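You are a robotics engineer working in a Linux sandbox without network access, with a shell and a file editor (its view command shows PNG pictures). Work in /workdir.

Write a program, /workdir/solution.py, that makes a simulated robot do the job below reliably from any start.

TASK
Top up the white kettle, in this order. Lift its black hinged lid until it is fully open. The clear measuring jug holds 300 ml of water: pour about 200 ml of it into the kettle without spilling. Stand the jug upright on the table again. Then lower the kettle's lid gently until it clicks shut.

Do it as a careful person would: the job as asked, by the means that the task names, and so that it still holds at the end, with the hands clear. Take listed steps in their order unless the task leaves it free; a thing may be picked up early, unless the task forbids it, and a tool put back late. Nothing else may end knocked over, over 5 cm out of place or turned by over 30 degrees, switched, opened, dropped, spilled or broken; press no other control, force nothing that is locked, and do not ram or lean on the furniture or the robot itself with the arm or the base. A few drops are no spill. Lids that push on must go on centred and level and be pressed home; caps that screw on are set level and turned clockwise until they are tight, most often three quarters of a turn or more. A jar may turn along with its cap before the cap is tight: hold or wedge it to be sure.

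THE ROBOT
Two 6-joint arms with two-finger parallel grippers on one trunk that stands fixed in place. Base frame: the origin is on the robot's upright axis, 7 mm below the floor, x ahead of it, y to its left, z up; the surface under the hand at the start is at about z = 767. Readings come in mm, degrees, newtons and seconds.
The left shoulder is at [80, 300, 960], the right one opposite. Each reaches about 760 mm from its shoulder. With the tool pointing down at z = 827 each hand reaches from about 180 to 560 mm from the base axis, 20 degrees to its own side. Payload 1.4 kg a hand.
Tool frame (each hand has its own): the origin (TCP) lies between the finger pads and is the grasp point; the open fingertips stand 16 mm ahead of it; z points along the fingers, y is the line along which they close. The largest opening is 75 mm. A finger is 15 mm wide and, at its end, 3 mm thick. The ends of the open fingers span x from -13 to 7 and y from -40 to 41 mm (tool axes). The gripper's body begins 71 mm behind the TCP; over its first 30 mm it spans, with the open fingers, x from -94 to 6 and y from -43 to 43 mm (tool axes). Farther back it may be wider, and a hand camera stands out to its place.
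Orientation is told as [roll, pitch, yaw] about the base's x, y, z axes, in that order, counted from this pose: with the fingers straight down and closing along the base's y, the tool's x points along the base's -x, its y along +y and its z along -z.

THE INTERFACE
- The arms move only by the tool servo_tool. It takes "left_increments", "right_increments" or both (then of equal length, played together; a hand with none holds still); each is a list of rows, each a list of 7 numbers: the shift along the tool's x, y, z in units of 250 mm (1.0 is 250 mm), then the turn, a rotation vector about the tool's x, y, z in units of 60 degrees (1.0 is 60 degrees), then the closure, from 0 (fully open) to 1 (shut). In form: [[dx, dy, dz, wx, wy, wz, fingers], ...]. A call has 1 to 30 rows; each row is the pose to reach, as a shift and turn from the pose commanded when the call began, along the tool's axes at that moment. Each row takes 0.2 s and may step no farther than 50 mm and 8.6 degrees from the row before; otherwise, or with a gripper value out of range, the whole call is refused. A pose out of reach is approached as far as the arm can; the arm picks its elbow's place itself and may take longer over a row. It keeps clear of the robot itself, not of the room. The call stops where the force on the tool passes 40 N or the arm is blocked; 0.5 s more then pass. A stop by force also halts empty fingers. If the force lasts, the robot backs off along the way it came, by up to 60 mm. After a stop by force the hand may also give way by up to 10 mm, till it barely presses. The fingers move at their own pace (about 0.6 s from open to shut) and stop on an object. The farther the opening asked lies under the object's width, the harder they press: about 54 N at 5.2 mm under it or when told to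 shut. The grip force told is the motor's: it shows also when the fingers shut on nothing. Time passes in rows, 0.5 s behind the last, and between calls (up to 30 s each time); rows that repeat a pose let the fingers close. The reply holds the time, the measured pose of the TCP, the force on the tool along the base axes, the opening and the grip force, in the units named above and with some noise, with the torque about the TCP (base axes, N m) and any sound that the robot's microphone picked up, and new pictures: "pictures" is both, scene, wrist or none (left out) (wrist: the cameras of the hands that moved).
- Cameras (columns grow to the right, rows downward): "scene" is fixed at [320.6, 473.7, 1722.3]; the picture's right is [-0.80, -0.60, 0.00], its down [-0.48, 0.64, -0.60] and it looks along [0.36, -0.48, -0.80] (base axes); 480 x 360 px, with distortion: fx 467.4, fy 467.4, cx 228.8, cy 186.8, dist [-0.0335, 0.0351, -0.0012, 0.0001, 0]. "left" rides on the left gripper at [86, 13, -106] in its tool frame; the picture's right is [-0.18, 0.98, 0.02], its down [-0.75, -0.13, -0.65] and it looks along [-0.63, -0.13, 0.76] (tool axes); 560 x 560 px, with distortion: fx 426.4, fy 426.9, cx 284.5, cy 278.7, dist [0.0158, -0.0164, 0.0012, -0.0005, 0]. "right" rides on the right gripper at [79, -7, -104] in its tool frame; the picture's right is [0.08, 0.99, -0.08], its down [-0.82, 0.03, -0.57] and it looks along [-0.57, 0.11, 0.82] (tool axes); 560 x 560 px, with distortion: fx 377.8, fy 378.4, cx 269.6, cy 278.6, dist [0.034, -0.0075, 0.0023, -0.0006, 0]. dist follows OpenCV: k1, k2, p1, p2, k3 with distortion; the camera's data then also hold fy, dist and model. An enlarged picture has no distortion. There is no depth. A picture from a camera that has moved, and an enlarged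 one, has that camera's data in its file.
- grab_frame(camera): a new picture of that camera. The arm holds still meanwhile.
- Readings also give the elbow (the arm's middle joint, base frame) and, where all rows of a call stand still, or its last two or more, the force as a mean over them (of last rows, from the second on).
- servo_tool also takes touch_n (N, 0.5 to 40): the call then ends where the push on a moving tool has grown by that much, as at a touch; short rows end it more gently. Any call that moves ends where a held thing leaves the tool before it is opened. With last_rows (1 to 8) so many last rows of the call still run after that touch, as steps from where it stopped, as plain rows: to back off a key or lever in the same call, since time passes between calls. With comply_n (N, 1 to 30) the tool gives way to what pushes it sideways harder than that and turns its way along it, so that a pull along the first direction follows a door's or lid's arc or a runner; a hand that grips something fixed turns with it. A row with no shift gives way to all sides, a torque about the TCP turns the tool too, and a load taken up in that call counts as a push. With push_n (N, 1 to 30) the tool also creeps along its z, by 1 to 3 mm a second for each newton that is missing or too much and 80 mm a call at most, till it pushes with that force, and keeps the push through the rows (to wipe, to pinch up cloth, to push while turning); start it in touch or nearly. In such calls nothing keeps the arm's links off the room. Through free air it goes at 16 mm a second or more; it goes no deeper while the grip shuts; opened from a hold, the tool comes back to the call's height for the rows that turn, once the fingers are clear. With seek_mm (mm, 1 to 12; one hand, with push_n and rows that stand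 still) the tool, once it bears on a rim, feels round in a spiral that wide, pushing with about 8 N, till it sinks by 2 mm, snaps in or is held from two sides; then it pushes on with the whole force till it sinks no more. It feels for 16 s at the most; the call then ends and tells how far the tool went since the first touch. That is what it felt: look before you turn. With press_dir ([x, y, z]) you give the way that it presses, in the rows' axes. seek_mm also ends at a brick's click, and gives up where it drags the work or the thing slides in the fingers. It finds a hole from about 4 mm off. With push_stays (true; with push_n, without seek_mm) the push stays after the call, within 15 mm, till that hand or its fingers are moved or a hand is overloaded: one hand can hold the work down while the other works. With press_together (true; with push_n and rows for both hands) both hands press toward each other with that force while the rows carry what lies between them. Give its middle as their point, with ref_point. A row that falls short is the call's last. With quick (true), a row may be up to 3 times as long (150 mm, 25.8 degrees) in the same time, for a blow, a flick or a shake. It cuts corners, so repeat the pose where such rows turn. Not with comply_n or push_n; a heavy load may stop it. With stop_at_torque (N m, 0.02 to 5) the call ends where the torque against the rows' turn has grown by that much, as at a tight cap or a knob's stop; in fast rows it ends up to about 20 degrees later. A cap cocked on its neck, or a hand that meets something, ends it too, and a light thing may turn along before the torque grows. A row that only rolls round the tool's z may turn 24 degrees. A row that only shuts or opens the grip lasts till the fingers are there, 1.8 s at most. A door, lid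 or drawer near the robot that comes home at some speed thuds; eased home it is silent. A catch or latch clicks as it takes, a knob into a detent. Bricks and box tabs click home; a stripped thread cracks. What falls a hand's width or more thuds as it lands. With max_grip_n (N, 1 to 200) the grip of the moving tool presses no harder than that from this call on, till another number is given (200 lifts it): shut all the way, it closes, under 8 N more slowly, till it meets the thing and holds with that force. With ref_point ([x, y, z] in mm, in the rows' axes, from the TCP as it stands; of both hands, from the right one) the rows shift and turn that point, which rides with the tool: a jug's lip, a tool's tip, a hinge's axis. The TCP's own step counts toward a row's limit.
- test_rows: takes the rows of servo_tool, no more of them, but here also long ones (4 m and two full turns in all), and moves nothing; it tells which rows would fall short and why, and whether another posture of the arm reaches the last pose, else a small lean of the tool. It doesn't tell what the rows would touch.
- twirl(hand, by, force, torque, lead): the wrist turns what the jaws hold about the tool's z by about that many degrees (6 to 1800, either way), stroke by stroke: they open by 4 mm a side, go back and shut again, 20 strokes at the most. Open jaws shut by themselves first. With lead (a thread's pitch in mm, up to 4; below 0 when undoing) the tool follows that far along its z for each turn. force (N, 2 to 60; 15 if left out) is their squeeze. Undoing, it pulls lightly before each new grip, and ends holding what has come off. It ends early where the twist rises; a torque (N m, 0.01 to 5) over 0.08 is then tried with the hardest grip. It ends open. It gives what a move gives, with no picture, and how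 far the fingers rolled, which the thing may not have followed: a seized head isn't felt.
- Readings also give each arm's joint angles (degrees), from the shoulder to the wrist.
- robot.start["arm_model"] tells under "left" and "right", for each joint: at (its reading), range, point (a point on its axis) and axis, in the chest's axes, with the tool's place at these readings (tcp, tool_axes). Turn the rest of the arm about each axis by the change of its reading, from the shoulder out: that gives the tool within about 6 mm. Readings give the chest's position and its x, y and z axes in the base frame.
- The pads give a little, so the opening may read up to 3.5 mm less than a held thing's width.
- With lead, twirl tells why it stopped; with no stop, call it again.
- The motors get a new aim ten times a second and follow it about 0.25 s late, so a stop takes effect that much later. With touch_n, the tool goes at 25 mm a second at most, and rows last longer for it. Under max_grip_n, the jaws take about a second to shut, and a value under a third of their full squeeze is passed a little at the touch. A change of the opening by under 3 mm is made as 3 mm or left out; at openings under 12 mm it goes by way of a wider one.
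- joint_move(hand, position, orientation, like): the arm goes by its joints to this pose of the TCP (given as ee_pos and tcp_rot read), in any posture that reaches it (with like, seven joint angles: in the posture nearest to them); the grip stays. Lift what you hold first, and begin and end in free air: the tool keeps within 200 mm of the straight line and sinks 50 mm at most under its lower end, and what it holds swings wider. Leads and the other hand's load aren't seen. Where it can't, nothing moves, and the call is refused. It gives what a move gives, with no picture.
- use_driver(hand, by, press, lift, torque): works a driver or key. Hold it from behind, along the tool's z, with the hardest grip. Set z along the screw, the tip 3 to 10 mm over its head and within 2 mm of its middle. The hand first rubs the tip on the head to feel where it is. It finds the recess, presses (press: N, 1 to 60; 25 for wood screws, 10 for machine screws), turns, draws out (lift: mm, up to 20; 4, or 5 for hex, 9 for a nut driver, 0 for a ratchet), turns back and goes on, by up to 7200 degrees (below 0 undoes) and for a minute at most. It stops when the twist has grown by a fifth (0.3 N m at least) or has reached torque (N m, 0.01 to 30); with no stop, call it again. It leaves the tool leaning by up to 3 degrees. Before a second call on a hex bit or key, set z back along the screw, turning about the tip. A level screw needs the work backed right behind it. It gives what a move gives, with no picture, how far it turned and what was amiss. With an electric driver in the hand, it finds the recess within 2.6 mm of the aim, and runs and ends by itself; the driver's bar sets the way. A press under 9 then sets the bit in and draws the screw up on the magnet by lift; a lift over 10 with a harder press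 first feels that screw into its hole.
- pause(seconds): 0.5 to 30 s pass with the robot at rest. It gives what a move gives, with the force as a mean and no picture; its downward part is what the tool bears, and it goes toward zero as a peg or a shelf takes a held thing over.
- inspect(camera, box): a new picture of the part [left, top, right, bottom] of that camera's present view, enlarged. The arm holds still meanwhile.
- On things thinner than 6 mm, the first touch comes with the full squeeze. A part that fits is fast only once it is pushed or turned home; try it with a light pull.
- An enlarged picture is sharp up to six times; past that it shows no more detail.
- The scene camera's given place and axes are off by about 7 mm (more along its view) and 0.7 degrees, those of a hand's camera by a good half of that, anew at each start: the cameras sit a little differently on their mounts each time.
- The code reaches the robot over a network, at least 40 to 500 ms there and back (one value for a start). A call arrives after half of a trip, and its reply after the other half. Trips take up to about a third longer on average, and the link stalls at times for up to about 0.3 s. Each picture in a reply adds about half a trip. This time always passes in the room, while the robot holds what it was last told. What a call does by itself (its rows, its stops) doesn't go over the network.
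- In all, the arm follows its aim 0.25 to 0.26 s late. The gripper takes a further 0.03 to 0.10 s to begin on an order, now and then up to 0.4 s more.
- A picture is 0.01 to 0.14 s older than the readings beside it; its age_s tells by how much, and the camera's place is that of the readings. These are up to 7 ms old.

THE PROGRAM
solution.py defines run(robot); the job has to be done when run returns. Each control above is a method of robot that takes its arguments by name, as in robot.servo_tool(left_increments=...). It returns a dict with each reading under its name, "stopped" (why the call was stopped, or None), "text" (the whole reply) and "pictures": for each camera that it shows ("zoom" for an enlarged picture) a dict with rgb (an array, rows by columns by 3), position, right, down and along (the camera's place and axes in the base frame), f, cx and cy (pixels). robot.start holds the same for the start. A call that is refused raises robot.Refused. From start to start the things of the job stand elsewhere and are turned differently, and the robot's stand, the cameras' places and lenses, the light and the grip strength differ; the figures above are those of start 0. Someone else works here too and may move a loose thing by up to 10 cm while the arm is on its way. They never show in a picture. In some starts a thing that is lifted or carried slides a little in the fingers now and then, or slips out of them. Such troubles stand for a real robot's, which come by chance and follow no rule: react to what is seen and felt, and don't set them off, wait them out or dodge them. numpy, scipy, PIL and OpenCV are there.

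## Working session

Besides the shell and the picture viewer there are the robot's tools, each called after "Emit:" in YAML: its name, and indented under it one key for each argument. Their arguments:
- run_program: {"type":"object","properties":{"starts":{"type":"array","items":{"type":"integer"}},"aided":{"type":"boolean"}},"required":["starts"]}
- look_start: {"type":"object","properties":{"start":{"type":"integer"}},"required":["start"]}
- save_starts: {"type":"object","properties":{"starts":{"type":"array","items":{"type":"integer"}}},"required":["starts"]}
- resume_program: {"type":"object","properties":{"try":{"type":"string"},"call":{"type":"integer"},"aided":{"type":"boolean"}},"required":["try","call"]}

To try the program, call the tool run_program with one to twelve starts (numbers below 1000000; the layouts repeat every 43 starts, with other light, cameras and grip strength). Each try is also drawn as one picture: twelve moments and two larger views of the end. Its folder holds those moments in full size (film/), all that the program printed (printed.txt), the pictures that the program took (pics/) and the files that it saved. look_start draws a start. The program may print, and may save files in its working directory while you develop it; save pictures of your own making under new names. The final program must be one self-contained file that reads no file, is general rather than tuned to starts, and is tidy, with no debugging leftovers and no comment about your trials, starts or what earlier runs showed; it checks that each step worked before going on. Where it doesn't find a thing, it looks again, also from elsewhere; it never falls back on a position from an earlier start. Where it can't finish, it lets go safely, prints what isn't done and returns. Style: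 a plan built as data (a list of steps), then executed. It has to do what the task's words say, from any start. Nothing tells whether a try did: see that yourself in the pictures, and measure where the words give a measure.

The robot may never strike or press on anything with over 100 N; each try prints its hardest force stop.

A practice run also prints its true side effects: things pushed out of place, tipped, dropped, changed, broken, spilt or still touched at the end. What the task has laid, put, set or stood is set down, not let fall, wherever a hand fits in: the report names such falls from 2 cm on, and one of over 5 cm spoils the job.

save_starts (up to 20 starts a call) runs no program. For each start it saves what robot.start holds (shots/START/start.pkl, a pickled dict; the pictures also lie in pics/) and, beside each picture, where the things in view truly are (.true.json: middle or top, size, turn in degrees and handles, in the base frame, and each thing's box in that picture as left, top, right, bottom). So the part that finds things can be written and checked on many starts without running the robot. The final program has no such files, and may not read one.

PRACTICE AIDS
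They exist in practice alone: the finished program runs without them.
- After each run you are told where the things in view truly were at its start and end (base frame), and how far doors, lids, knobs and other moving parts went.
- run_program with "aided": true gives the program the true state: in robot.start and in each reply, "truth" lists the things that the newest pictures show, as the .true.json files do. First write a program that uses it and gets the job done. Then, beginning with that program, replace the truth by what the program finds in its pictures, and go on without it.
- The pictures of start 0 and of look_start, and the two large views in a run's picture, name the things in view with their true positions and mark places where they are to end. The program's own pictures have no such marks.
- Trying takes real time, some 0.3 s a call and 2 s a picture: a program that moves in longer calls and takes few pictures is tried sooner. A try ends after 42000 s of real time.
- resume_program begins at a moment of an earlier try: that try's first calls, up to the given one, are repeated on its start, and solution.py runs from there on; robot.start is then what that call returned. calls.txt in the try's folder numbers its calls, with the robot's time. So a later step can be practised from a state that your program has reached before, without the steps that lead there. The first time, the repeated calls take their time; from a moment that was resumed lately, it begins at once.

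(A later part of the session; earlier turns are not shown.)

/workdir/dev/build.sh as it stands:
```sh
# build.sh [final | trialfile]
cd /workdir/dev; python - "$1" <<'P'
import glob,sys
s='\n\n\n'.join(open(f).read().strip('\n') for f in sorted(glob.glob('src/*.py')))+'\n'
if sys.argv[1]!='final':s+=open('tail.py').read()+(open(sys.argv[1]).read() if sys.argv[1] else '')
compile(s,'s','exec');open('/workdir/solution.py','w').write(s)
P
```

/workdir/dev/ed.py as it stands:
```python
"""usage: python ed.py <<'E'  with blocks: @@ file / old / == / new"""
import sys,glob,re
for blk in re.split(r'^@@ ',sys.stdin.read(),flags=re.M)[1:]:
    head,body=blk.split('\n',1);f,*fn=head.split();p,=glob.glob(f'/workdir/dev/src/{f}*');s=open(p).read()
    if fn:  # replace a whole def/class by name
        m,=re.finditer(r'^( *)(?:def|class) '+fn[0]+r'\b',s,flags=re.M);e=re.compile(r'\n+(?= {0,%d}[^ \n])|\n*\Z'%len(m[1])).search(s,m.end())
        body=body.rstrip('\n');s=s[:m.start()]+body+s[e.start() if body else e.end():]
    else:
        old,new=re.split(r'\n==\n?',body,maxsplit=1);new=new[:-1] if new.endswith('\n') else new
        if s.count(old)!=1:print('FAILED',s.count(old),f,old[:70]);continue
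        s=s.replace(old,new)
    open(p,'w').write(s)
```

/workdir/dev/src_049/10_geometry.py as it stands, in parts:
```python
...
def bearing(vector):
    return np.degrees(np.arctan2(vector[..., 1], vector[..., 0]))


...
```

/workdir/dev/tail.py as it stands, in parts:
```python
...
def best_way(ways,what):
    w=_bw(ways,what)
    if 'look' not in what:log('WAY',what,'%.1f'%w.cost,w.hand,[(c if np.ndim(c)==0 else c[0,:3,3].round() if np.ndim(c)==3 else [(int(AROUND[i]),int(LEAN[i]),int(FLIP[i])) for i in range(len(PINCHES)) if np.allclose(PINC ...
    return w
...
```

```bash
cd /workdir/dev; python - <<'E'
from load import *
c=np.stack([np.eye(4)]*5)
try:np.r_[c[:2,3],bearing(c[:3,0])]
except ValueError as e:print('logger expression raises:',e)
E
sed -i 's/(c if np.ndim(c)==0 else /(c if np.ndim(c)==0 else c[0,:3,3].round() if np.ndim(c)==3 else /' tail.py; grep -c "ndim(c)==3" tail.py
grep -n -E "WAY|!!|<<" ../runs/050_start39/log.txt | sed -n 1,24p | cut -c1-190; awk '/>> take_jug/{f=1} f{print} /!! aim_jug/{exit}' ../runs/050_start39/log.txt | tail -14 | cut -c1-200; bash build.sh
```

```text
logger expression raises: all the input arrays must have same number of dimensions, but the array at index 0 has 2 dimension(s) and the array at index 1 has 1 dimension(s)
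1
6:[6] << raise_arms cpu0 k [662. 266. 753.] -3.0  m [ 604. -166.  753.] -30.0  lid -0.0 tab 762.0
10:[10] << find_things cpu6 k [662. 266. 753.] -3.0  m [ 604. -166.  753.] -30.0  lid -0.0 tab 759.0
12:[10] WAY the kettle 2.6 None []
13:[10] << turn_kettle cpu0 k [662. 266. 753.] -3.0  m [ 604. -166.  753.] -30.0  lid -0.0 tab 759.0
15:[10] WAY the lid 1.1 left [15, -1, 25]
33:[27] << lift_lid cpu4 k [668. 266. 753.] -3.0  m [ 604. -166.  753.] -30.0  lid 82.0 tab 757.2
39:[32] WAY the jug 5.8 right [[(-115, 30, 1)], array([525., -96.,  50.])]
56:[49] WAY the table 0.0 right [array([525., -96.,  50.])]
68:[61] << bring_jug cpu11 k [668. 266. 753.] -3.0  m [534. -89. 753.] 49.0  lid 82.0 tab 756.7
70:[61] WAY the jug 2.3 left [[(130, 45, 1)]]
82:[73] << take_jug cpu4 k [668. 266. 753.] -3.0  m [534. -91. 789.] 48.0  lid 82.0 tab 756.5
85:[74] !! aim_jug Setback("no arm reaches the kettle's mouth")
86:[74] << aim_jug cpu0 k [668. 266. 753.] -3.0  m [534. -91. 789.] 48.0  lid 82.0 tab 756.5
89:[75] WAY the table 1.1 left [array([529., -97.,  60.])]
99:[85] << stand_jug cpu2 k [668. 266. 753.] -3.0  m [540. -97. 753.] 60.0  lid 82.0 tab 756.4
104:[90] << find_things cpu5 k [668. 266. 753.] -3.0  m [540. -97. 753.] 60.0  lid 82.0 tab 756.4
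105:[90] << recover cpu7 k [668. 266. 753.] -3.0  m [540. -97. 753.] 60.0  lid 82.0 tab 756.4
110:[93] << bring_jug cpu0 k [668. 266. 753.] -3.0  m [540. -97. 753.] 60.0  lid 82.0 tab 756.4
112:[93] WAY the jug 2.3 left [[(130, 45, 1)]]
123:[104] << take_jug cpu4 k [668. 266. 753.] -3.0  m [541. -99. 786.] 57.0 1 lid 82.0 tab 756.1
126:[105] WAY the kettle's mouth 1.6 left [-80]
127:[105] !! aim_jug ValueError('all the input arrays must have same number of dimensions, but the array at index 0 has 2 dimension(s) and the array at index 1 has 1 dimension(s)')
128:[105] << aim_jug cpu0 k [668. 266. 753.] -3.0  m [541. -99. 786.] 57.0 1 lid 82.0 tab 756.1
131:[106] WAY the table 0.0 left [array([ 534., -103.,   60.])]
[63] l t153 [501.  21. 911.] miss [ 0.9 -1.2  3.6] [-0.1 -0.6  0.4 -0.7  0.2 -0.2] gap 74.9 lid 82.0
[64]  see jug scene ok 0.52/58 0.52/58 [-0.5  0.4  0.2  0.3  0.1 -0.1  0.1] -> [529.6 -96.9  50. ] 40.9
[65]  see jug left ok 0.41/79 0.43/84 [-6.9 -1.1  2.5 -0.5  0.3 -1.3 -0.1] -> [529.1 -97.2  49.7] 40.9
[66] l t158 [ 473. -106.  921.] miss [-1.9 -0.7  1.4] [-0.3 -0.5  0.5 -0.1  0.3  0.1] gap 39.0 lid 82.0
[67]  see jug scene ok 0.58/60 0.58/61 [ 0.3 -0.4  0.1  0.   0.2  0.1 -0.1] -> [529.2 -97.1  49.7] 40.8
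[68]  see jug left ok 0.41/31 0.42/32 [-3.7  1.8  2.1 -0.1  0.4  0.1  0.4] -> [528.7 -96.6  49.7] 40.9
[69] l t162 [ 473. -106.  878.] miss [-1.   0.5 -1.1] [-0.1  0.   0.   0.3  0.3  0.2] gap 39.0 lid 82.0
[71] l t167 [ 471. -105.  916.] miss [ 0.9 -0.5 -3.4] [-0.1  0.3  0.3 -0.5  0.2  0.3] gap 6.6 TILT 0.4 0
[73]  see jug left ok 0.29/19 0.26/18 [ -4.5 -14.5   9.2  -6.7   0.6  -2.4  -0. ] -> [ 1.2  0.4  3.   5.3  3.9 -2.4] tilt 6.7
[73]  see jug scene ok 0.48/37 [ 2.2  0.5 -0.4 -0.5 -0.3  3.2 -0. ] -> [1.3 2.1 2.9 5.7 3.9 0.7] tilt 7.1
[73] << take_jug cpu4 k [668. 266. 753.] -3.0  m [534. -91. 789.] 48.0  lid 82.0 tab 756.5
[73] >> aim_jug
[74]  see kettle scene ok 0.52/146 0.53/147 [ 0.5 -0.2 -0.7 -0.2 -0.1  0.1  0.2] -> [666.2 258.4  -3.2] 82.5
[74] !! aim_jug Setback("no arm reaches the kettle's mouth")
```

Emit:
run_program:
  starts: [10,25,27,31,38,39]
  aided: true

```text
start 10: the program ran to its end; ended at 278 s after 142 calls; force stops 0; side effects: none; picture: runs/051_start10/film.png
truly, at the start (base frame, mm): kettle lid middle [456.0, 14.0, 955.0], turned to -0.0 degrees (shut 0.0, open 82.0); measuring jug middle [537.0, -266.0, 829.0], turned 59.0 degrees; kettle middle [454.0, 42.0, 855.0], turned 95.0 degrees; kettle switch middle [548.0, 75.0, 779.0], turned to -0.0 degrees (shut 0.0, open 14.0); microfibre cloth middle [555.0, -550.0, 760.0], its own corners [[409.0, -364.0, 760.0], [372.0, -685.0, 762.0], [692.0, -729.0, 760.0], [729.0, -407.0, 760.0]], 100% lying open; kettle base middle [712.0, 191.0, 768.0], turned -45.0 degrees; spray bottle middle [737.0, -153.0, 886.0], turned -73.0 degrees
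truly, at the end (base frame, mm): kettle lid middle [457.0, 15.0, 955.0], turned to -0.0 degrees (shut 0.0, open 82.0); measuring jug middle [541.0, -285.0, 829.0], turned -22.0 degrees; kettle middle [455.0, 43.0, 855.0], turned 96.0 degrees; tea table top top [649.0, -600.0, 757.0], turned -6.0 degrees
truly, parts that move: kettle lid turns from 0 (shut) to 82 (open) degrees: -0 at the start, -0 to 82 on the way, -0 at the end; kettle switch turns from 0 (shut) to 14 (open) degrees: -0 at the start, -0 to -0 on the way, 0 at the end; spray bottle trigger turns from 0 (shut) to 20 (open) degrees: -0 at the start, -0 to -0 on the way, -0 at the end
Poured 214 of 295 ml; the jug stands and the lid is shut.

start 25: the program ran to its end; ended at 240 s after 115 calls; force stops 0; side effects: none; picture: runs/051_start25/film.png
truly, at the start (base frame, mm): kettle lid middle [451.0, 45.0, 959.0], turned to -0.0 degrees (shut 0.0, open 82.0); measuring jug middle [616.0, -165.0, 833.0], turned 94.0 degrees; kettle middle [478.0, 53.0, 859.0], turned 17.0 degrees; tea table top top [745.0, -564.0, 761.0], turned -1.0 degrees; kettle switch middle [529.0, -32.0, 783.0], turned to -0.0 degrees (shut 0.0, open 14.0); kettle base middle [702.0, 224.0, 772.0], turned -107.0 degrees; microfibre cloth middle [646.0, -522.0, 764.0], its own corners [[486.0, -349.0, 764.0], [475.0, -672.0, 766.0], [798.0, -689.0, 764.0], [808.0, -365.0, 764.0]], 100% lying open; spray bottle middle [814.0, -198.0, 894.0], turned -109.0 degrees
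truly, at the end (base frame, mm): kettle lid middle [451.0, 45.0, 959.0], turned to -0.0 degrees (shut 0.0, open 82.0); measuring jug middle [622.0, -162.0, 833.0], turned 95.0 degrees; kettle middle [478.0, 53.0, 859.0], turned 18.0 degrees; tea table top top [745.0, -564.0, 761.0], turned -1.0 degrees
truly, parts that move: kettle lid turns from 0 (shut) to 82 (open) degrees: -0 at the start, -0 to 82 on the way, -0 at the end; kettle switch turns from 0 (shut) to 14 (open) degrees: -0 at the start, -0 to -0 on the way, 0 at the end; spray bottle trigger turns from 0 (shut) to 20 (open) degrees: -0 at the start, -0 to -0 on the way, -0 at the end
Poured 191 of 286 ml; the jug stands and the lid is shut.

start 27: the program ran to its end; ended at 321 s after 172 calls; force stops 0; side effects: none; picture: runs/051_start27/film.png
truly, at the start (base frame, mm): kettle lid middle [542.0, 67.0, 965.0], turned to -0.0 degrees (shut 0.0, open 82.0); measuring jug middle [568.0, -162.0, 839.0], turned 124.0 degrees; kettle middle [570.0, 66.0, 865.0], turned -3.0 degrees; tea table top top [669.0, -572.0, 767.0], turned -7.0 degrees; microfibre cloth middle [575.0, -521.0, 770.0], its own corners [[432.0, -333.0, 770.0], [391.0, -654.0, 772.0], [710.0, -702.0, 770.0], [751.0, -381.0, 770.0]], 100% lying open; kettle switch middle [590.0, -32.0, 789.0], turned to -0.0 degrees (shut 0.0, open 14.0)
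truly, at the end (base frame, mm): kettle lid middle [547.0, 65.0, 965.0], turned to -0.0 degrees (shut 0.0, open 82.0); measuring jug middle [581.0, -161.0, 839.0], turned 125.0 degrees; kettle middle [575.0, 64.0, 865.0], turned -2.0 degrees; tea table top top [669.0, -572.0, 767.0], turned -7.0 degrees
truly, parts that move: kettle lid turns from 0 (shut) to 82 (open) degrees: -0 at the start, -0 to 82 on the way, -0 at the end; kettle switch turns from 0 (shut) to 14 (open) degrees: -0 at the start, -0 to -0 on the way, 0 at the end; spray bottle trigger turns from 0 (shut) to 20 (open) degrees: -0 at the start, -0 to -0 on the way, -0 at the end
pour, and stand the jug: the check doesn't hold yet
Poured 221 of 287 ml; the jug stands and the lid is shut.

start 31: the program ran to its end; ended at 268 s after 140 calls; force stops 0; side effects: none; picture: runs/051_start31/film.png
truly, at the start (base frame, mm): kettle lid middle [565.0, 164.0, 968.0], turned to -0.0 degrees (shut 0.0, open 82.0); measuring jug middle [603.0, -32.0, 841.0], turned -168.0 degrees; kettle middle [593.0, 167.0, 867.0], turned 7.0 degrees; tea table top top [714.0, -462.0, 769.0], turned 3.0 degrees; microfibre cloth middle [612.0, -429.0, 772.0], its own corners [[438.0, -269.0, 773.0], [455.0, -592.0, 774.0], [777.0, -582.0, 772.0], [761.0, -259.0, 772.0]], 100% lying open
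truly, at the end (base frame, mm): kettle lid middle [569.0, 163.0, 968.0], turned to -0.0 degrees (shut 0.0, open 82.0); measuring jug middle [562.0, -48.0, 841.0], turned -129.0 degrees; kettle middle [596.0, 166.0, 867.0], turned 8.0 degrees; tea table top top [714.0, -462.0, 769.0], turned 3.0 degrees
truly, parts that move: kettle lid turns from 0 (shut) to 82 (open) degrees: -0 at the start, -0 to 82 on the way, -0 at the end; kettle switch turns from 0 (shut) to 14 (open) degrees: -0 at the start, -0 to -0 on the way, 0 at the end; spray bottle trigger turns from 0 (shut) to 20 (open) degrees: -0 at the start, -0 to -0 on the way, -0 at the end
Poured 220 of 300 ml; the jug stands and the lid is shut.

start 38: the program ran to its end; ended at 346 s after 146 calls; force stops 0; side effects: none; picture: runs/051_start38/film.png
truly, at the start (base frame, mm): kettle lid middle [467.0, 240.0, 964.0], turned to -0.0 degrees (shut 0.0, open 82.0); measuring jug middle [743.0, -111.0, 838.0], turned 102.0 degrees; kettle middle [493.0, 231.0, 863.0], turned -18.0 degrees; microfibre cloth middle [609.0, -485.0, 768.0], its own corners [[446.0, -314.0, 769.0], [440.0, -637.0, 770.0], [763.0, -649.0, 768.0], [769.0, -326.0, 768.0]], 100% lying open; kettle switch middle [486.0, 132.0, 787.0], turned to -0.0 degrees (shut 0.0, open 14.0)
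truly, at the end (base frame, mm): kettle lid middle [473.0, 237.0, 964.0], turned to -0.0 degrees (shut 0.0, open 82.0); measuring jug middle [607.0, -12.0, 838.0], turned 101.0 degrees; kettle middle [499.0, 228.0, 863.0], turned -18.0 degrees
truly, parts that move: kettle lid turns from 0 (shut) to 82 (open) degrees: -0 at the start, -0 to 82 on the way, -0 at the end; kettle switch turns from 0 (shut) to 14 (open) degrees: -0 at the start, -0 to -0 on the way, 0 at the end; spray bottle trigger turns from 0 (shut) to 20 (open) degrees: -0 at the start, -0 to -0 on the way, -0 at the end
Poured 208 of 290 ml; the jug stands and the lid is shut.

start 39: the program ran to its end; ended at 332 s after 145 calls; force stops 0; side effects: none; picture: runs/051_start39/film.png
truly, at the start (base frame, mm): kettle lid middle [665.0, 266.0, 952.0], turned to -0.0 degrees (shut 0.0, open 82.0); measuring jug middle [617.0, -173.0, 826.0], turned -30.0 degrees; kettle middle [693.0, 264.0, 851.0], turned -3.0 degrees; tea table top top [748.0, -529.0, 753.0], turned -2.0 degrees; microfibre cloth middle [650.0, -487.0, 756.0], its own corners [[489.0, -313.0, 757.0], [478.0, -637.0, 758.0], [801.0, -654.0, 756.0], [812.0, -331.0, 756.0]], 100% lying open; kettle switch middle [711.0, 166.0, 775.0], turned to -0.0 degrees (shut 0.0, open 14.0)
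truly, at the end (base frame, mm): kettle lid middle [670.0, 266.0, 952.0], turned to -0.0 degrees (shut 0.0, open 82.0); measuring jug middle [542.0, -87.0, 826.0], turned 49.0 degrees; kettle middle [698.0, 264.0, 851.0], turned -4.0 degrees; tea table top top [748.0, -529.0, 753.0], turned -2.0 degrees
truly, parts that move: kettle lid turns from 0 (shut) to 82 (open) degrees: -0 at the start, -0 to 82 on the way, -0 at the end; kettle switch turns from 0 (shut) to 14 (open) degrees: -0 at the start, -0 to -0 on the way, 0 at the end; spray bottle trigger turns from 0 (shut) to 20 (open) degrees: -0 at the start, -0 to -0 on the way, -0 at the end
Poured 207 of 287 ml; the jug stands and the lid is shut.
```

```bash
cd /workdir/runs; for r in 045 047 048 049 051; do echo -n "$r: "; cat ${r}_*/printed.txt | grep -o "Poured [0-9]* of [0-9]*" | awk '{printf "%s/%s ",$2,$4; s+=$2; n++} END{print " mean",s/n}'; done; grep -h "^OVERTILT" 04[5789]_*/solution.py | cut -c1-16 | uniq -c; awk '/>> aim_jug/{f=1} f{print} />> lower_lid/{exit}' 051_start27/log.txt | grep -v "see kettle" | cut -c1-175 | grep -E "TILT|>>|see jug.*-> \[[^]]*\] [0-9]" | head -70
```

```text
045: 213/293 188/305 189/292 195/295 214/297 216/283 196/291 203/286 200/283 193/312 176/290  mean 198.455
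047: 204/290 191/287 188/288 220/300 219/283  mean 204.4
048: 183/287 187/288 187/282 209/290  mean 191.5
049: 214/284 213/279 209/309 220/285 204/287 208/288 215/291 187/277 185/293 202/284 205/285  mean 205.636
051: 214/295 191/286 221/287 220/300 208/290 207/287  mean 210.167
     18 OVERTILT = 2.8  
      1 OVERTILT=.8
      1 OVERTILT = 2.8  
      1 OVERTILT=.8
      1 OVERTILT = 2.8  
      1 OVERTILT=.8
      1 OVERTILT = 2.8  
      1 OVERTILT=.8
     12 OVERTILT = 2.8  
[49] >> aim_jug
[52] r t108 [ 402.  221. 1015.] miss [0.6 0.2 4.8] [-0.  -0.6  0.3 -0.6 -0.1  0. ] gap 6.6 TILT 20.3 19
[53] r t110 [ 412.  203. 1053.] miss [ 0.9  0.7 -5.7] [-0.   0.4  0.4 -0.5  0.   0.1] gap 6.6 TILT 35.0 34
[58] r t116 [ 445.  145. 1084.] miss [ 1.2 -0.5 -3.3] [-0.1  0.3 -0.2  0.7 -0.2 -0.1] gap 6.6 TILT 50.5 50
[62] r t120 [ 445.  145. 1084.] miss [ 0.6 -0.1 -4.6] [-0.   0.4 -0.1  0.5 -0.   0.1] gap 6.6 TILT 50.6 50
[63] r t122 [ 445.  145. 1084.] miss [ 1.8  1.2 -0.5] [ 0.   0.3  0.  -1.  -0.1 -0. ] gap 6.6 TILT 50.7 50
[64] r t123 [ 445.  145. 1084.] miss [-0.2  0.4 -1.9] [-0.   0.3  0.1 -0.4  0.4  0.3] gap 6.6 TILT 50.9 51
[65] r t124 [ 445.  145. 1084.] miss [ 1.   0.1 -2.2] [-0.   0.2  0.2 -0.4 -0.1  0.3] gap 6.6 TILT 50.8 51
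[65] >> pour
[66] r t127 [ 461.  115. 1098.] miss [-0.1 -0.1 -3.5] [-0.   0.1  0.3  0.4 -0.   0.2] gap 6.6 TILT 71.9 71
[69] r t130 [ 463.  110. 1099.] miss [-0.6 -0.2  0.2] [ 0.  -0.2  0.3 -0.2 -0.1  0.1] gap 6.6 TILT 74.8 74
[70] r t132 [ 413.  204. 1055.] miss [ 1.1 -0.3  4.2] [-0.1 -0.4  0.2 -0.7  0.  -0. ] gap 6.6 TILT 35.3 35
[70] >> stand_jug
[73] r t144 [ 530. -151.  926.] miss [-2.8 -0.5 -4.3] [-0.1  0.   0.8 -0.2  0.3 -0.3] gap 6.6 TILT 0.5 1
[76] r t148 [ 530. -151.  902.] miss [-0.9  0.2 -0.1] [ 0.  -0.1  0.   0.2  0.  -0.3] gap 6.6 TILT 0.1 0
[77] r t150 [ 530. -151.  880.] miss [2.  1.4 5.9] [ 0.1 -0.4 -0.4  0.2  0.  -0.1] gap 6.6 TILT 0.8 1
[78] r t152 [ 530. -151.  883.] miss [1.6 0.9 2.4] [ 0.1 -0.2 -0.  -0.4 -0.1  0.1] gap 6.6 TILT 0.6 1
[79] r t154 [ 532. -150.  885.] miss [0.3 0.4 0.7] [ 0.1 -0.3  0.4 -0.6 -0.2  0.4] gap 6.6 TILT 0.8 1
[84]  see jug right ok 0.40/78 0.40/79 [-2.9  0.   0.1  0.2  0.1 -0.8 -2.9] -> [ 584.1 -176.8  123. ] 18.9
[84]  see jug scene ok 0.44/91 0.42/88 [ 2.2 -3.5 -0.5 -0.3 -0.5  1.5 -0.1] -> [ 584.7 -174.6  124. ] 18.8
[84] >> recover
[88] >> find_things
[92]  see jug scene ok 0.44/92 0.44/92 [ 0.5 -0.2 -0.  -0.4 -0.5 -1.3  0.4] -> [ 585.3 -173.1  124.7] 19.0
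[95]  see jug right ok 0.38/71 0.40/77 [-3.5  4.4 -0.8  0.3  0.1 -0.6 -6.2] -> [ 584.5 -174.6  124.5] 18.9
[95]  see jug scene ok 0.44/92 0.43/91 [ 0.7 -1.  -0.1 -0.3 -0.5  0.   0.2] -> [ 584.6 -174.2  124.5] 19.0
[95] >> bring_jug
[95] >> take_jug
[97]  see jug scene ok 0.45/93 0.44/92 [ 0.4 -0.5 -0.1 -0.3 -0.5  0.   0.1] -> [ 584.6 -174.1  124.5] 19.1
[98]  see jug right ok 0.44/81 0.43/79 [-1.   1.3  0.6  0.  -0.  -0.2 -0.4] -> [ 584.3 -174.3  124.5] 18.9
[100]  see jug scene ok 0.43/86 0.43/87 [ 0.2 -0.5 -0.3 -0.3 -0.4  0.   0.3] -> [ 584.4 -174.2  124.5] 19.0
[101]  see jug right ok 0.33/32 0.35/34 [ 1.8  1.9 -1.   0.6  0.2  0.3  0. ] -> [ 584.3 -174.2  124.5] 19.0
[105] r t196 [ 535. -149.  929.] miss [ 0.1  0.8 -1.9] [ 0.1  0.3 -0.1  0.1 -0.  -0.3] gap 6.3 TILT 0.1 1
[107] >> aim_jug
[110] r t209 [370. 211. 966.] miss [2.2 1.2 5.5] [-0.1 -0.1 -0.6 -0.1 -0.  -0.1] gap 6.3 TILT 0.9 1
[111] r t212 [ 392.  183. 1055.] miss [ 0.1  0.  -5.2] [-0.   0.4  0.3 -0.1  0.  -0.1] gap 6.3 TILT 34.9 34
[116] r t218 [ 442.  118. 1092.] miss [-0.6 -0.4  1.6] [ 0.  -0.3  0.2  0.1 -0.2  0.1] gap 6.3 TILT 60.5 60
[120] r t222 [ 442.  118. 1092.] miss [-0.4 -0.1  0.6] [ 0.  -0.1  0.   0.3 -0.1  0.2] gap 6.3 TILT 60.5 60
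[120] >> pour
[121] r t225 [ 455.  101. 1098.] miss [0.3 0.1 3.7] [ 0.  -0.5 -0.   0.7 -0.5 -0.1] gap 6.3 TILT 73.3 73
[124] r t227 [ 459.   97. 1100.] miss [ 0.  -0.5 -0.7] [-0.   0.   0.2 -0.1 -0.1  0.7] gap 6.3 TILT 76.4 76
[125] r t230 [ 392.  182. 1054.] miss [-0.4  0.5  3.5] [ 0.1 -0.2 -0.1 -0.1 -0.2  0.4] gap 6.3 TILT 35.2 35
[125] >> stand_jug
[128] r t242 [ 535. -150.  926.] miss [-0.8 -1.8 -2.3] [-0.1  0.1  0.2  0.2 -0.1 -0.4] gap 6.3 TILT 0.3 0
[131] r t246 [ 535. -150.  902.] miss [-1.  -0.3  0.5] [ 0.1 -0.4  0.6 -0.3 -0.2 -0.2] gap 6.3 TILT 0.4 0
[132] r t248 [ 535. -150.  880.] miss [1.6 0.3 6. ] [ 0.1 -0.7 -0.1  0.  -0.2 -0.2] gap 6.3 TILT 1.0 1
[133] r t250 [ 535. -150.  883.] miss [1.3 0.4 2.3] [ 0.1 -0.4  0.3 -0.6 -0.2  0.1] gap 6.3 TILT 0.7 1
[134] r t251 [ 536. -149.  885.] miss [ 0.7 -0.2  0.9] [-0.   0.  -0.2  0.1 -0.1  0.4] gap 6.3 TILT 0.6 1
[139]  see jug right ok 0.42/81 0.42/81 [ 0.8 -5.2 -0.1  0.6  0.6 -0.2  0. ] -> [ 591.  -171.8  123.9] 13.3
[139]  see jug scene ok 0.44/90 0.41/85 [-2.9  2.9 -0.3 -0.2  0.3  0.5 -0.7] -> [ 590.8 -174.   124.3] 12.9
[139] >> lower_lid
```

```bash
cd /workdir/dev; python ed.py <<'E'
@@ 80
np.clip(0.7 * (water - self.water_meant_to_stay)
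==
np.clip(0.4 * (water - self.water_meant_to_stay)
E
python smoke.py 0 10 25 3 | tail -2; bash build.sh final; cp ../solution.py final_052.py; awk 'length>120' ../solution.py | wc -l; grep -n -i -E "pickle|open\(|truth|log\(" ../solution.py | grep -v -E "lid_is_open|np\.log"; python - <<'E'
import glob,secrets
used={int(d.split('start')[-1]) for d in glob.glob('/workdir/runs/*_start*') if d.split('start')[-1].isdigit()}
S=[]
while len(S)<12:
    s=secrets.randbelow(10**6)
    if s not in used:S.append(s)
print(S,[s%43 for s in S])
E
```

```text
10:r-130/15,r-40/30 25:r130/30 3:r130/30,l40/30
clean 3 picks [0 1 2]
0
[871066, 685128, 279647, 686934, 150831, 651938, 412049, 560774, 736406, 856688, 161925, 873537] [15, 9, 18, 9, 30, 15, 23, 11, 31, 42, 30, 35]
```

Emit:
run_program:
  starts: [871066,685128,279647,686934,150831,651938,412049,560774,736406,856688,161925,873537]

```text
start 871066: the program ran to its end; ended at 447 s after 199 calls; force stops 0; side effects: none; picture: runs/052_start871066/film.png
truly, at the start (base frame, mm): kettle lid middle [607.0, 101.0, 963.0], turned to -0.0 degrees (shut 0.0, open 82.0); measuring jug middle [573.0, -225.0, 837.0], turned -12.0 degrees; kettle middle [593.0, 126.0, 863.0], turned 120.0 degrees; microfibre cloth middle [538.0, -514.0, 768.0], its own corners [[387.0, -332.0, 768.0], [358.0, -654.0, 770.0], [679.0, -689.0, 768.0], [708.0, -367.0, 768.0]], 100% lying open; kettle switch middle [664.0, 195.0, 787.0], turned to -0.0 degrees (shut 0.0, open 14.0)
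truly, at the end (base frame, mm): kettle lid middle [607.0, 110.0, 963.0], turned to -0.0 degrees (shut 0.0, open 82.0); measuring jug middle [485.0, -106.0, 837.0], turned -92.0 degrees; kettle middle [594.0, 134.0, 863.0], turned 120.0 degrees; tea table top top [633.0, -562.0, 765.0], turned -5.0 degrees
truly, parts that move: kettle lid turns from 0 (shut) to 82 (open) degrees: -0 at the start, -0 to 82 on the way, -0 at the end; kettle switch turns from 0 (shut) to 14 (open) degrees: -0 at the start, -0 to -0 on the way, 0 at the end; spray bottle trigger turns from 0 (shut) to 20 (open) degrees: -0 at the start, -0 to -0 on the way, -0 at the end
pour, and stand the jug: the left arm is at the end of its reach
click the lid shut: the left arm stopped: stopped in row 6 (left hand): the arm was blocked; the commanded pose is now the measured one
Poured 238 of 286 ml; the jug stands and the lid is shut.
Not done to measure: that is more than about 200 ml.

start 685128: the program ran to its end; ended at 444 s after 183 calls; force stops 0; side effects: none; picture: runs/052_start685128/film.png
truly, at the start (base frame, mm): kettle lid middle [588.0, 167.0, 960.0], turned to -0.0 degrees (shut 0.0, open 82.0); measuring jug middle [722.0, -94.0, 834.0], turned -99.0 degrees; kettle middle [571.0, 189.0, 860.0], turned 130.0 degrees; kettle switch middle [630.0, 269.0, 784.0], turned to -0.0 degrees (shut 0.0, open 14.0); microfibre cloth middle [624.0, -468.0, 765.0], its own corners [[448.0, -309.0, 765.0], [466.0, -632.0, 767.0], [789.0, -621.0, 765.0], [771.0, -298.0, 765.0]], 100% lying open
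truly, at the end (base frame, mm): kettle lid middle [585.0, 175.0, 960.0], turned to -0.0 degrees (shut 0.0, open 82.0); measuring jug middle [575.0, -11.0, 834.0], turned -99.0 degrees; kettle middle [569.0, 197.0, 860.0], turned 128.0 degrees
truly, parts that move: kettle lid turns from 0 (shut) to 82 (open) degrees: -0 at the start, -0 to 82 on the way, -0 at the end; kettle switch turns from 0 (shut) to 14 (open) degrees: -0 at the start, -0 to -0 on the way, 0 at the end; spray bottle trigger turns from 0 (shut) to 20 (open) degrees: -0 at the start, -0 to -0 on the way, -0 at the end
Poured 222 of 307 ml; the jug stands and the lid is shut.

start 279647: the program ran to its end; ended at 370 s after 152 calls; force stops 0; side effects: none; picture: runs/052_start279647/film.png
truly, at the start (base frame, mm): kettle lid middle [523.0, 116.0, 963.0], turned to -0.0 degrees (shut 0.0, open 82.0); measuring jug middle [547.0, -170.0, 837.0], turned -164.0 degrees; kettle middle [514.0, 143.0, 862.0], turned 111.0 degrees; kettle switch middle [595.0, 200.0, 786.0], turned to 0.0 degrees (shut 0.0, open 14.0); kettle base middle [764.0, 209.0, 776.0], turned -77.0 degrees; microfibre cloth middle [724.0, -558.0, 767.0], its own corners [[548.0, -400.0, 768.0], [568.0, -723.0, 769.0], [890.0, -710.0, 767.0], [871.0, -387.0, 767.0]], 100% lying open
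truly, at the end (base frame, mm): kettle lid middle [525.0, 118.0, 963.0], turned to -0.0 degrees (shut 0.0, open 82.0); measuring jug middle [565.0, -181.0, 837.0], turned -84.0 degrees; kettle middle [515.0, 144.0, 862.0], turned 112.0 degrees; tea table top top [826.0, -591.0, 764.0], turned 4.0 degrees
truly, parts that move: kettle lid turns from 0 (shut) to 82 (open) degrees: -0 at the start, -0 to 82 on the way, -0 at the end; kettle switch turns from 0 (shut) to 14 (open) degrees: 0 at the start, 0 to 0 on the way, 0 at the end; spray bottle trigger turns from 0 (shut) to 20 (open) degrees: -0 at the start, -0 to -0 on the way, -0 at the end
Poured 209 of 283 ml; the jug stands and the lid is shut.

start 686934: the program ran to its end; ended at 333 s after 179 calls; force stops 0; side effects: none; picture: runs/052_start686934/film.png
truly, at the start (base frame, mm): kettle lid middle [588.0, 167.0, 960.0], turned to -0.0 degrees (shut 0.0, open 82.0); measuring jug middle [722.0, -94.0, 834.0], turned -99.0 degrees; kettle middle [571.0, 189.0, 860.0], turned 130.0 degrees; tea table top top [725.0, -501.0, 762.0], turned 4.0 degrees; kettle switch middle [630.0, 269.0, 784.0], turned to -0.0 degrees (shut 0.0, open 14.0); microfibre cloth middle [624.0, -468.0, 765.0], its own corners [[448.0, -309.0, 765.0], [466.0, -632.0, 767.0], [789.0, -621.0, 765.0], [771.0, -298.0, 765.0]], 100% lying open
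truly, at the end (base frame, mm): kettle lid middle [588.0, 175.0, 960.0], turned to -0.0 degrees (shut 0.0, open 82.0); measuring jug middle [579.0, -4.0, 834.0], turned -99.0 degrees; kettle middle [572.0, 198.0, 860.0], turned 127.0 degrees; tea table top top [725.0, -501.0, 762.0], turned 4.0 degrees
truly, parts that move: kettle lid turns from 0 (shut) to 82 (open) degrees: -0 at the start, -0 to 82 on the way, -0 at the end; kettle switch turns from 0 (shut) to 14 (open) degrees: -0 at the start, -0 to -0 on the way, 0 at the end; spray bottle trigger turns from 0 (shut) to 20 (open) degrees: -0 at the start, -0 to -0 on the way, -0 at the end
Poured 192 of 304 ml; the jug stands and the lid is shut.

start 150831: the program ran to its end; ended at 321 s after 148 calls; force stops 0; side effects: none; picture: runs/052_start150831/film.png
truly, at the start (base frame, mm): kettle lid middle [525.0, 139.0, 949.0], turned to -0.0 degrees (shut 0.0, open 82.0); measuring jug middle [544.0, -230.0, 823.0], turned 141.0 degrees; kettle middle [527.0, 167.0, 848.0], turned 88.0 degrees; tea table top top [805.0, -640.0, 750.0], turned 1.0 degrees; kettle switch middle [624.0, 188.0, 772.0], turned to -0.0 degrees (shut 0.0, open 14.0); kettle base middle [778.0, 169.0, 762.0], turned -132.0 degrees
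truly, at the end (base frame, mm): kettle lid middle [530.0, 142.0, 949.0], turned to -0.0 degrees (shut 0.0, open 82.0); measuring jug middle [555.0, -253.0, 823.0], turned -118.0 degrees; kettle middle [531.0, 170.0, 848.0], turned 89.0 degrees
truly, parts that move: kettle lid turns from 0 (shut) to 82 (open) degrees: -0 at the start, -0 to 82 on the way, -0 at the end; kettle switch turns from 0 (shut) to 14 (open) degrees: -0 at the start, -0 to -0 on the way, 0 at the end; spray bottle trigger turns from 0 (shut) to 20 (open) degrees: -0 at the start, -0 to -0 on the way, -0 at the end
Poured 203 of 282 ml; the jug stands and the lid is shut.

start 651938: the program ran to its end; ended at 343 s after 183 calls; force stops 0; side effects: none; picture: runs/052_start651938/film.png
truly, at the start (base frame, mm): kettle lid middle [607.0, 101.0, 963.0], turned to -0.0 degrees (shut 0.0, open 82.0); measuring jug middle [573.0, -225.0, 837.0], turned -12.0 degrees; kettle middle [593.0, 126.0, 863.0], turned 120.0 degrees; microfibre cloth middle [538.0, -514.0, 768.0], its own corners [[387.0, -332.0, 768.0], [358.0, -654.0, 770.0], [679.0, -689.0, 768.0], [708.0, -367.0, 768.0]], 100% lying open; kettle switch middle [664.0, 195.0, 787.0], turned to -0.0 degrees (shut 0.0, open 14.0)
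truly, at the end (base frame, mm): kettle lid middle [610.0, 103.0, 963.0], turned to -0.0 degrees (shut 0.0, open 82.0); measuring jug middle [485.0, -83.0, 837.0], turned -73.0 degrees; kettle middle [596.0, 127.0, 863.0], turned 120.0 degrees; tea table top top [633.0, -562.0, 765.0], turned -5.0 degrees
truly, parts that move: kettle lid turns from 0 (shut) to 82 (open) degrees: -0 at the start, -0 to 82 on the way, -0 at the end; kettle switch turns from 0 (shut) to 14 (open) degrees: -0 at the start, -0 to -0 on the way, 0 at the end; spray bottle trigger turns from 0 (shut) to 20 (open) degrees: -0 at the start, -0 to -0 on the way, -0 at the end
Poured 202 of 287 ml; the jug stands and the lid is shut.

start 412049: the program ran to its end; ended at 256 s after 115 calls; force stops 0; side effects: none; picture: runs/052_start412049/film.png
truly, at the start (base frame, mm): kettle lid middle [585.0, -83.0, 951.0], turned to -0.0 degrees (shut 0.0, open 82.0); measuring jug middle [330.0, -286.0, 824.0], turned 157.0 degrees; kettle middle [599.0, -59.0, 850.0], turned 62.0 degrees; spray bottle trigger middle [553.0, -529.0, 967.0], turned to -0.0 degrees (shut 0.0, open 20.0); spray bottle middle [531.0, -556.0, 881.0], turned -130.0 degrees; kettle base middle [729.0, -241.0, 763.0], turned -167.0 degrees; kettle switch middle [696.0, -83.0, 774.0], turned to -0.0 degrees (shut 0.0, open 14.0)
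truly, at the end (base frame, mm): kettle lid middle [587.0, -82.0, 951.0], turned to -0.0 degrees (shut 0.0, open 82.0); measuring jug middle [331.0, -292.0, 824.0], turned 160.0 degrees; kettle middle [600.0, -57.0, 850.0], turned 62.0 degrees; tea table top top [165.0, -809.0, 752.0], turned -46.0 degrees; spray bottle trigger middle [553.0, -529.0, 967.0], turned to -0.0 degrees (shut 0.0, open 20.0)
truly, parts that move: kettle lid turns from 0 (shut) to 82 (open) degrees: -0 at the start, -0 to 82 on the way, -0 at the end; spray bottle trigger turns from 0 (shut) to 20 (open) degrees: -0 at the start, -0 to -0 on the way, -0 at the end; kettle switch turns from 0 (shut) to 14 (open) degrees: -0 at the start, -0 to -0 on the way, 0 at the end
Poured 218 of 288 ml; the jug stands and the lid is shut.

start 560774: the program ran to its end; ended at 247 s after 118 calls; force stops 0; side effects: none; picture: runs/052_start560774/film.png
truly, at the start (base frame, mm): kettle lid middle [431.0, -111.0, 963.0], turned to -0.0 degrees (shut 0.0, open 82.0); measuring jug middle [281.0, -465.0, 837.0], turned 50.0 degrees; kettle middle [454.0, -96.0, 862.0], turned 35.0 degrees; tea table top top [198.0, -829.0, 764.0], turned -38.0 degrees; kettle switch middle [529.0, -161.0, 786.0], turned to -0.0 degrees (shut 0.0, open 14.0); spray bottle middle [523.0, -560.0, 897.0], turned -142.0 degrees; spray bottle trigger middle [551.0, -538.0, 986.0], turned to -0.0 degrees (shut 0.0, open 20.0); kettle base middle [662.0, -180.0, 776.0], turned -105.0 degrees
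truly, at the end (base frame, mm): kettle lid middle [432.0, -112.0, 963.0], turned to -0.0 degrees (shut 0.0, open 82.0); measuring jug middle [289.0, -475.0, 837.0], turned 48.0 degrees; kettle middle [455.0, -96.0, 862.0], turned 36.0 degrees; tea table top top [198.0, -829.0, 764.0], turned -38.0 degrees; spray bottle trigger middle [551.0, -538.0, 986.0], turned to -0.0 degrees (shut 0.0, open 20.0)
truly, parts that move: kettle lid turns from 0 (shut) to 82 (open) degrees: -0 at the start, -0 to 82 on the way, -0 at the end; kettle switch turns from 0 (shut) to 14 (open) degrees: -0 at the start, -0 to -0 on the way, 0 at the end; spray bottle trigger turns from 0 (shut) to 20 (open) degrees: -0 at the start, -0 to -0 on the way, -0 at the end
Poured 196 of 285 ml; the jug stands and the lid is shut.

start 736406: the program ran to its end; ended at 261 s after 138 calls; force stops 0; side effects: none; picture: runs/052_start736406/film.png
truly, at the start (base frame, mm): kettle lid middle [565.0, 164.0, 968.0], turned to -0.0 degrees (shut 0.0, open 82.0); measuring jug middle [603.0, -32.0, 841.0], turned -168.0 degrees; kettle middle [593.0, 167.0, 867.0], turned 7.0 degrees; microfibre cloth middle [612.0, -429.0, 772.0], its own corners [[438.0, -269.0, 773.0], [455.0, -592.0, 774.0], [777.0, -582.0, 772.0], [761.0, -259.0, 772.0]], 100% lying open; kettle switch middle [629.0, 74.0, 791.0], turned to -0.0 degrees (shut 0.0, open 14.0)
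truly, at the end (base frame, mm): kettle lid middle [570.0, 163.0, 968.0], turned to -0.0 degrees (shut 0.0, open 82.0); measuring jug middle [567.0, -38.0, 841.0], turned -126.0 degrees; kettle middle [597.0, 166.0, 867.0], turned 8.0 degrees
truly, parts that move: kettle lid turns from 0 (shut) to 82 (open) degrees: -0 at the start, -0 to 82 on the way, -0 at the end; kettle switch turns from 0 (shut) to 14 (open) degrees: -0 at the start, -0 to -0 on the way, 0 at the end; spray bottle trigger turns from 0 (shut) to 20 (open) degrees: -0 at the start, -0 to -0 on the way, -0 at the end
Poured 194 of 288 ml; the jug stands and the lid is shut.

start 856688: the program ran to its end; ended at 574 s after 334 calls; force stops 0; side effects: jug tipped; spilled 296 ml or g; something was spilt; picture: runs/052_start856688/film.png
truly, at the start (base frame, mm): kettle lid middle [506.0, 223.0, 966.0], turned to -0.0 degrees (shut 0.0, open 82.0); measuring jug middle [534.0, -11.0, 839.0], turned -161.0 degrees; kettle middle [519.0, 248.0, 865.0], turned 65.0 degrees; tea table top top [766.0, -471.0, 767.0], turned -1.0 degrees; microfibre cloth middle [667.0, -430.0, 770.0], its own corners [[504.0, -259.0, 771.0], [498.0, -582.0, 772.0], [820.0, -595.0, 770.0], [827.0, -272.0, 770.0]], 100% lying open; kettle switch middle [617.0, 228.0, 789.0], turned to -0.0 degrees (shut 0.0, open 14.0); kettle base middle [729.0, 320.0, 778.0], turned -68.0 degrees
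truly, at the end (base frame, mm): kettle lid middle [529.0, 270.0, 1023.0], turned to 82.0 degrees (shut 0.0, open 82.0); measuring jug middle [451.0, 703.0, 55.0], turned -71.0 degrees; kettle middle [521.0, 250.0, 865.0], turned 66.0 degrees; tea table top top [766.0, -471.0, 767.0], turned -1.0 degrees
truly, parts that move: kettle lid turns from 0 (shut) to 82 (open) degrees: -0 at the start, -0 to 82 on the way, 82 at the end; kettle switch turns from 0 (shut) to 14 (open) degrees: -0 at the start, -0 to -0 on the way, 0 at the end; spray bottle trigger turns from 0 (shut) to 20 (open) degrees: -0 at the start, -0 to -0 on the way, -0 at the end
pour, and stand the jug: the left arm stopped: stopped in row 12 (left hand): the held thing left the tool; the commanded pose is now the measured one
pour, and stand the jug: the jug is nowhere to be seen
pour, and stand the jug: the jug doesn't show where it stood
pour, and stand the jug: the jug is nowhere to be seen
pour, and stand the jug: the jug is nowhere to be seen
pour, and stand the jug: the jug is nowhere to be seen
Not done: pour, and stand the jug; lower the lid; click the lid shut; leave the kettle turned as it was; take the hands clear

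start 161925: the program ran to its end; ended at 297 s after 146 calls; force stops 0; side effects: none; picture: runs/052_start161925/film.png
truly, at the start (base frame, mm): kettle lid middle [525.0, 139.0, 949.0], turned to -0.0 degrees (shut 0.0, open 82.0); measuring jug middle [544.0, -230.0, 823.0], turned 141.0 degrees; kettle middle [527.0, 167.0, 848.0], turned 88.0 degrees; tea table top top [805.0, -640.0, 750.0], turned 1.0 degrees; kettle switch middle [624.0, 188.0, 772.0], turned to -0.0 degrees (shut 0.0, open 14.0); kettle base middle [778.0, 169.0, 762.0], turned -132.0 degrees
truly, at the end (base frame, mm): kettle lid middle [529.0, 140.0, 949.0], turned to -0.0 degrees (shut 0.0, open 82.0); measuring jug middle [558.0, -250.0, 823.0], turned -115.0 degrees; kettle middle [530.0, 168.0, 848.0], turned 89.0 degrees; tea table top top [805.0, -640.0, 750.0], turned 1.0 degrees
truly, parts that move: kettle lid turns from 0 (shut) to 82 (open) degrees: -0 at the start, -0 to 82 on the way, -0 at the end; kettle switch turns from 0 (shut) to 14 (open) degrees: -0 at the start, -0 to -0 on the way, 0 at the end; spray bottle trigger turns from 0 (shut) to 20 (open) degrees: -0 at the start, -0 to -0 on the way, -0 at the end
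Poured 222 of 287 ml; the jug stands and the lid is shut.

start 873537: the program ran to its end; ended at 398 s after 177 calls; force stops 0; side effects: none; picture: runs/052_start873537/film.png
truly, at the start (base frame, mm): kettle lid middle [659.0, -273.0, 968.0], turned to -0.0 degrees (shut 0.0, open 82.0); measuring jug middle [486.0, -598.0, 842.0], turned 158.0 degrees; kettle middle [634.0, -287.0, 867.0], turned -149.0 degrees; kettle switch middle [564.0, -217.0, 791.0], turned to -0.0 degrees (shut 0.0, open 14.0)
truly, at the end (base frame, mm): kettle lid middle [652.0, -273.0, 968.0], turned to -0.0 degrees (shut 0.0, open 82.0); measuring jug middle [511.0, -589.0, 842.0], turned 76.0 degrees; kettle middle [628.0, -288.0, 867.0], turned -148.0 degrees
truly, parts that move: kettle lid turns from 0 (shut) to 82 (open) degrees: -0 at the start, -0 to 82 on the way, -0 at the end; kettle switch turns from 0 (shut) to 14 (open) degrees: -0 at the start, -0 to -0 on the way, 0 at the end; spray bottle trigger turns from 0 (shut) to 20 (open) degrees: -0 at the start, -0 to -0 on the way, -0 at the end
Poured 234 of 285 ml; the jug stands and the lid is shut.
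Not done to measure: that is more than about 200 ml.
```

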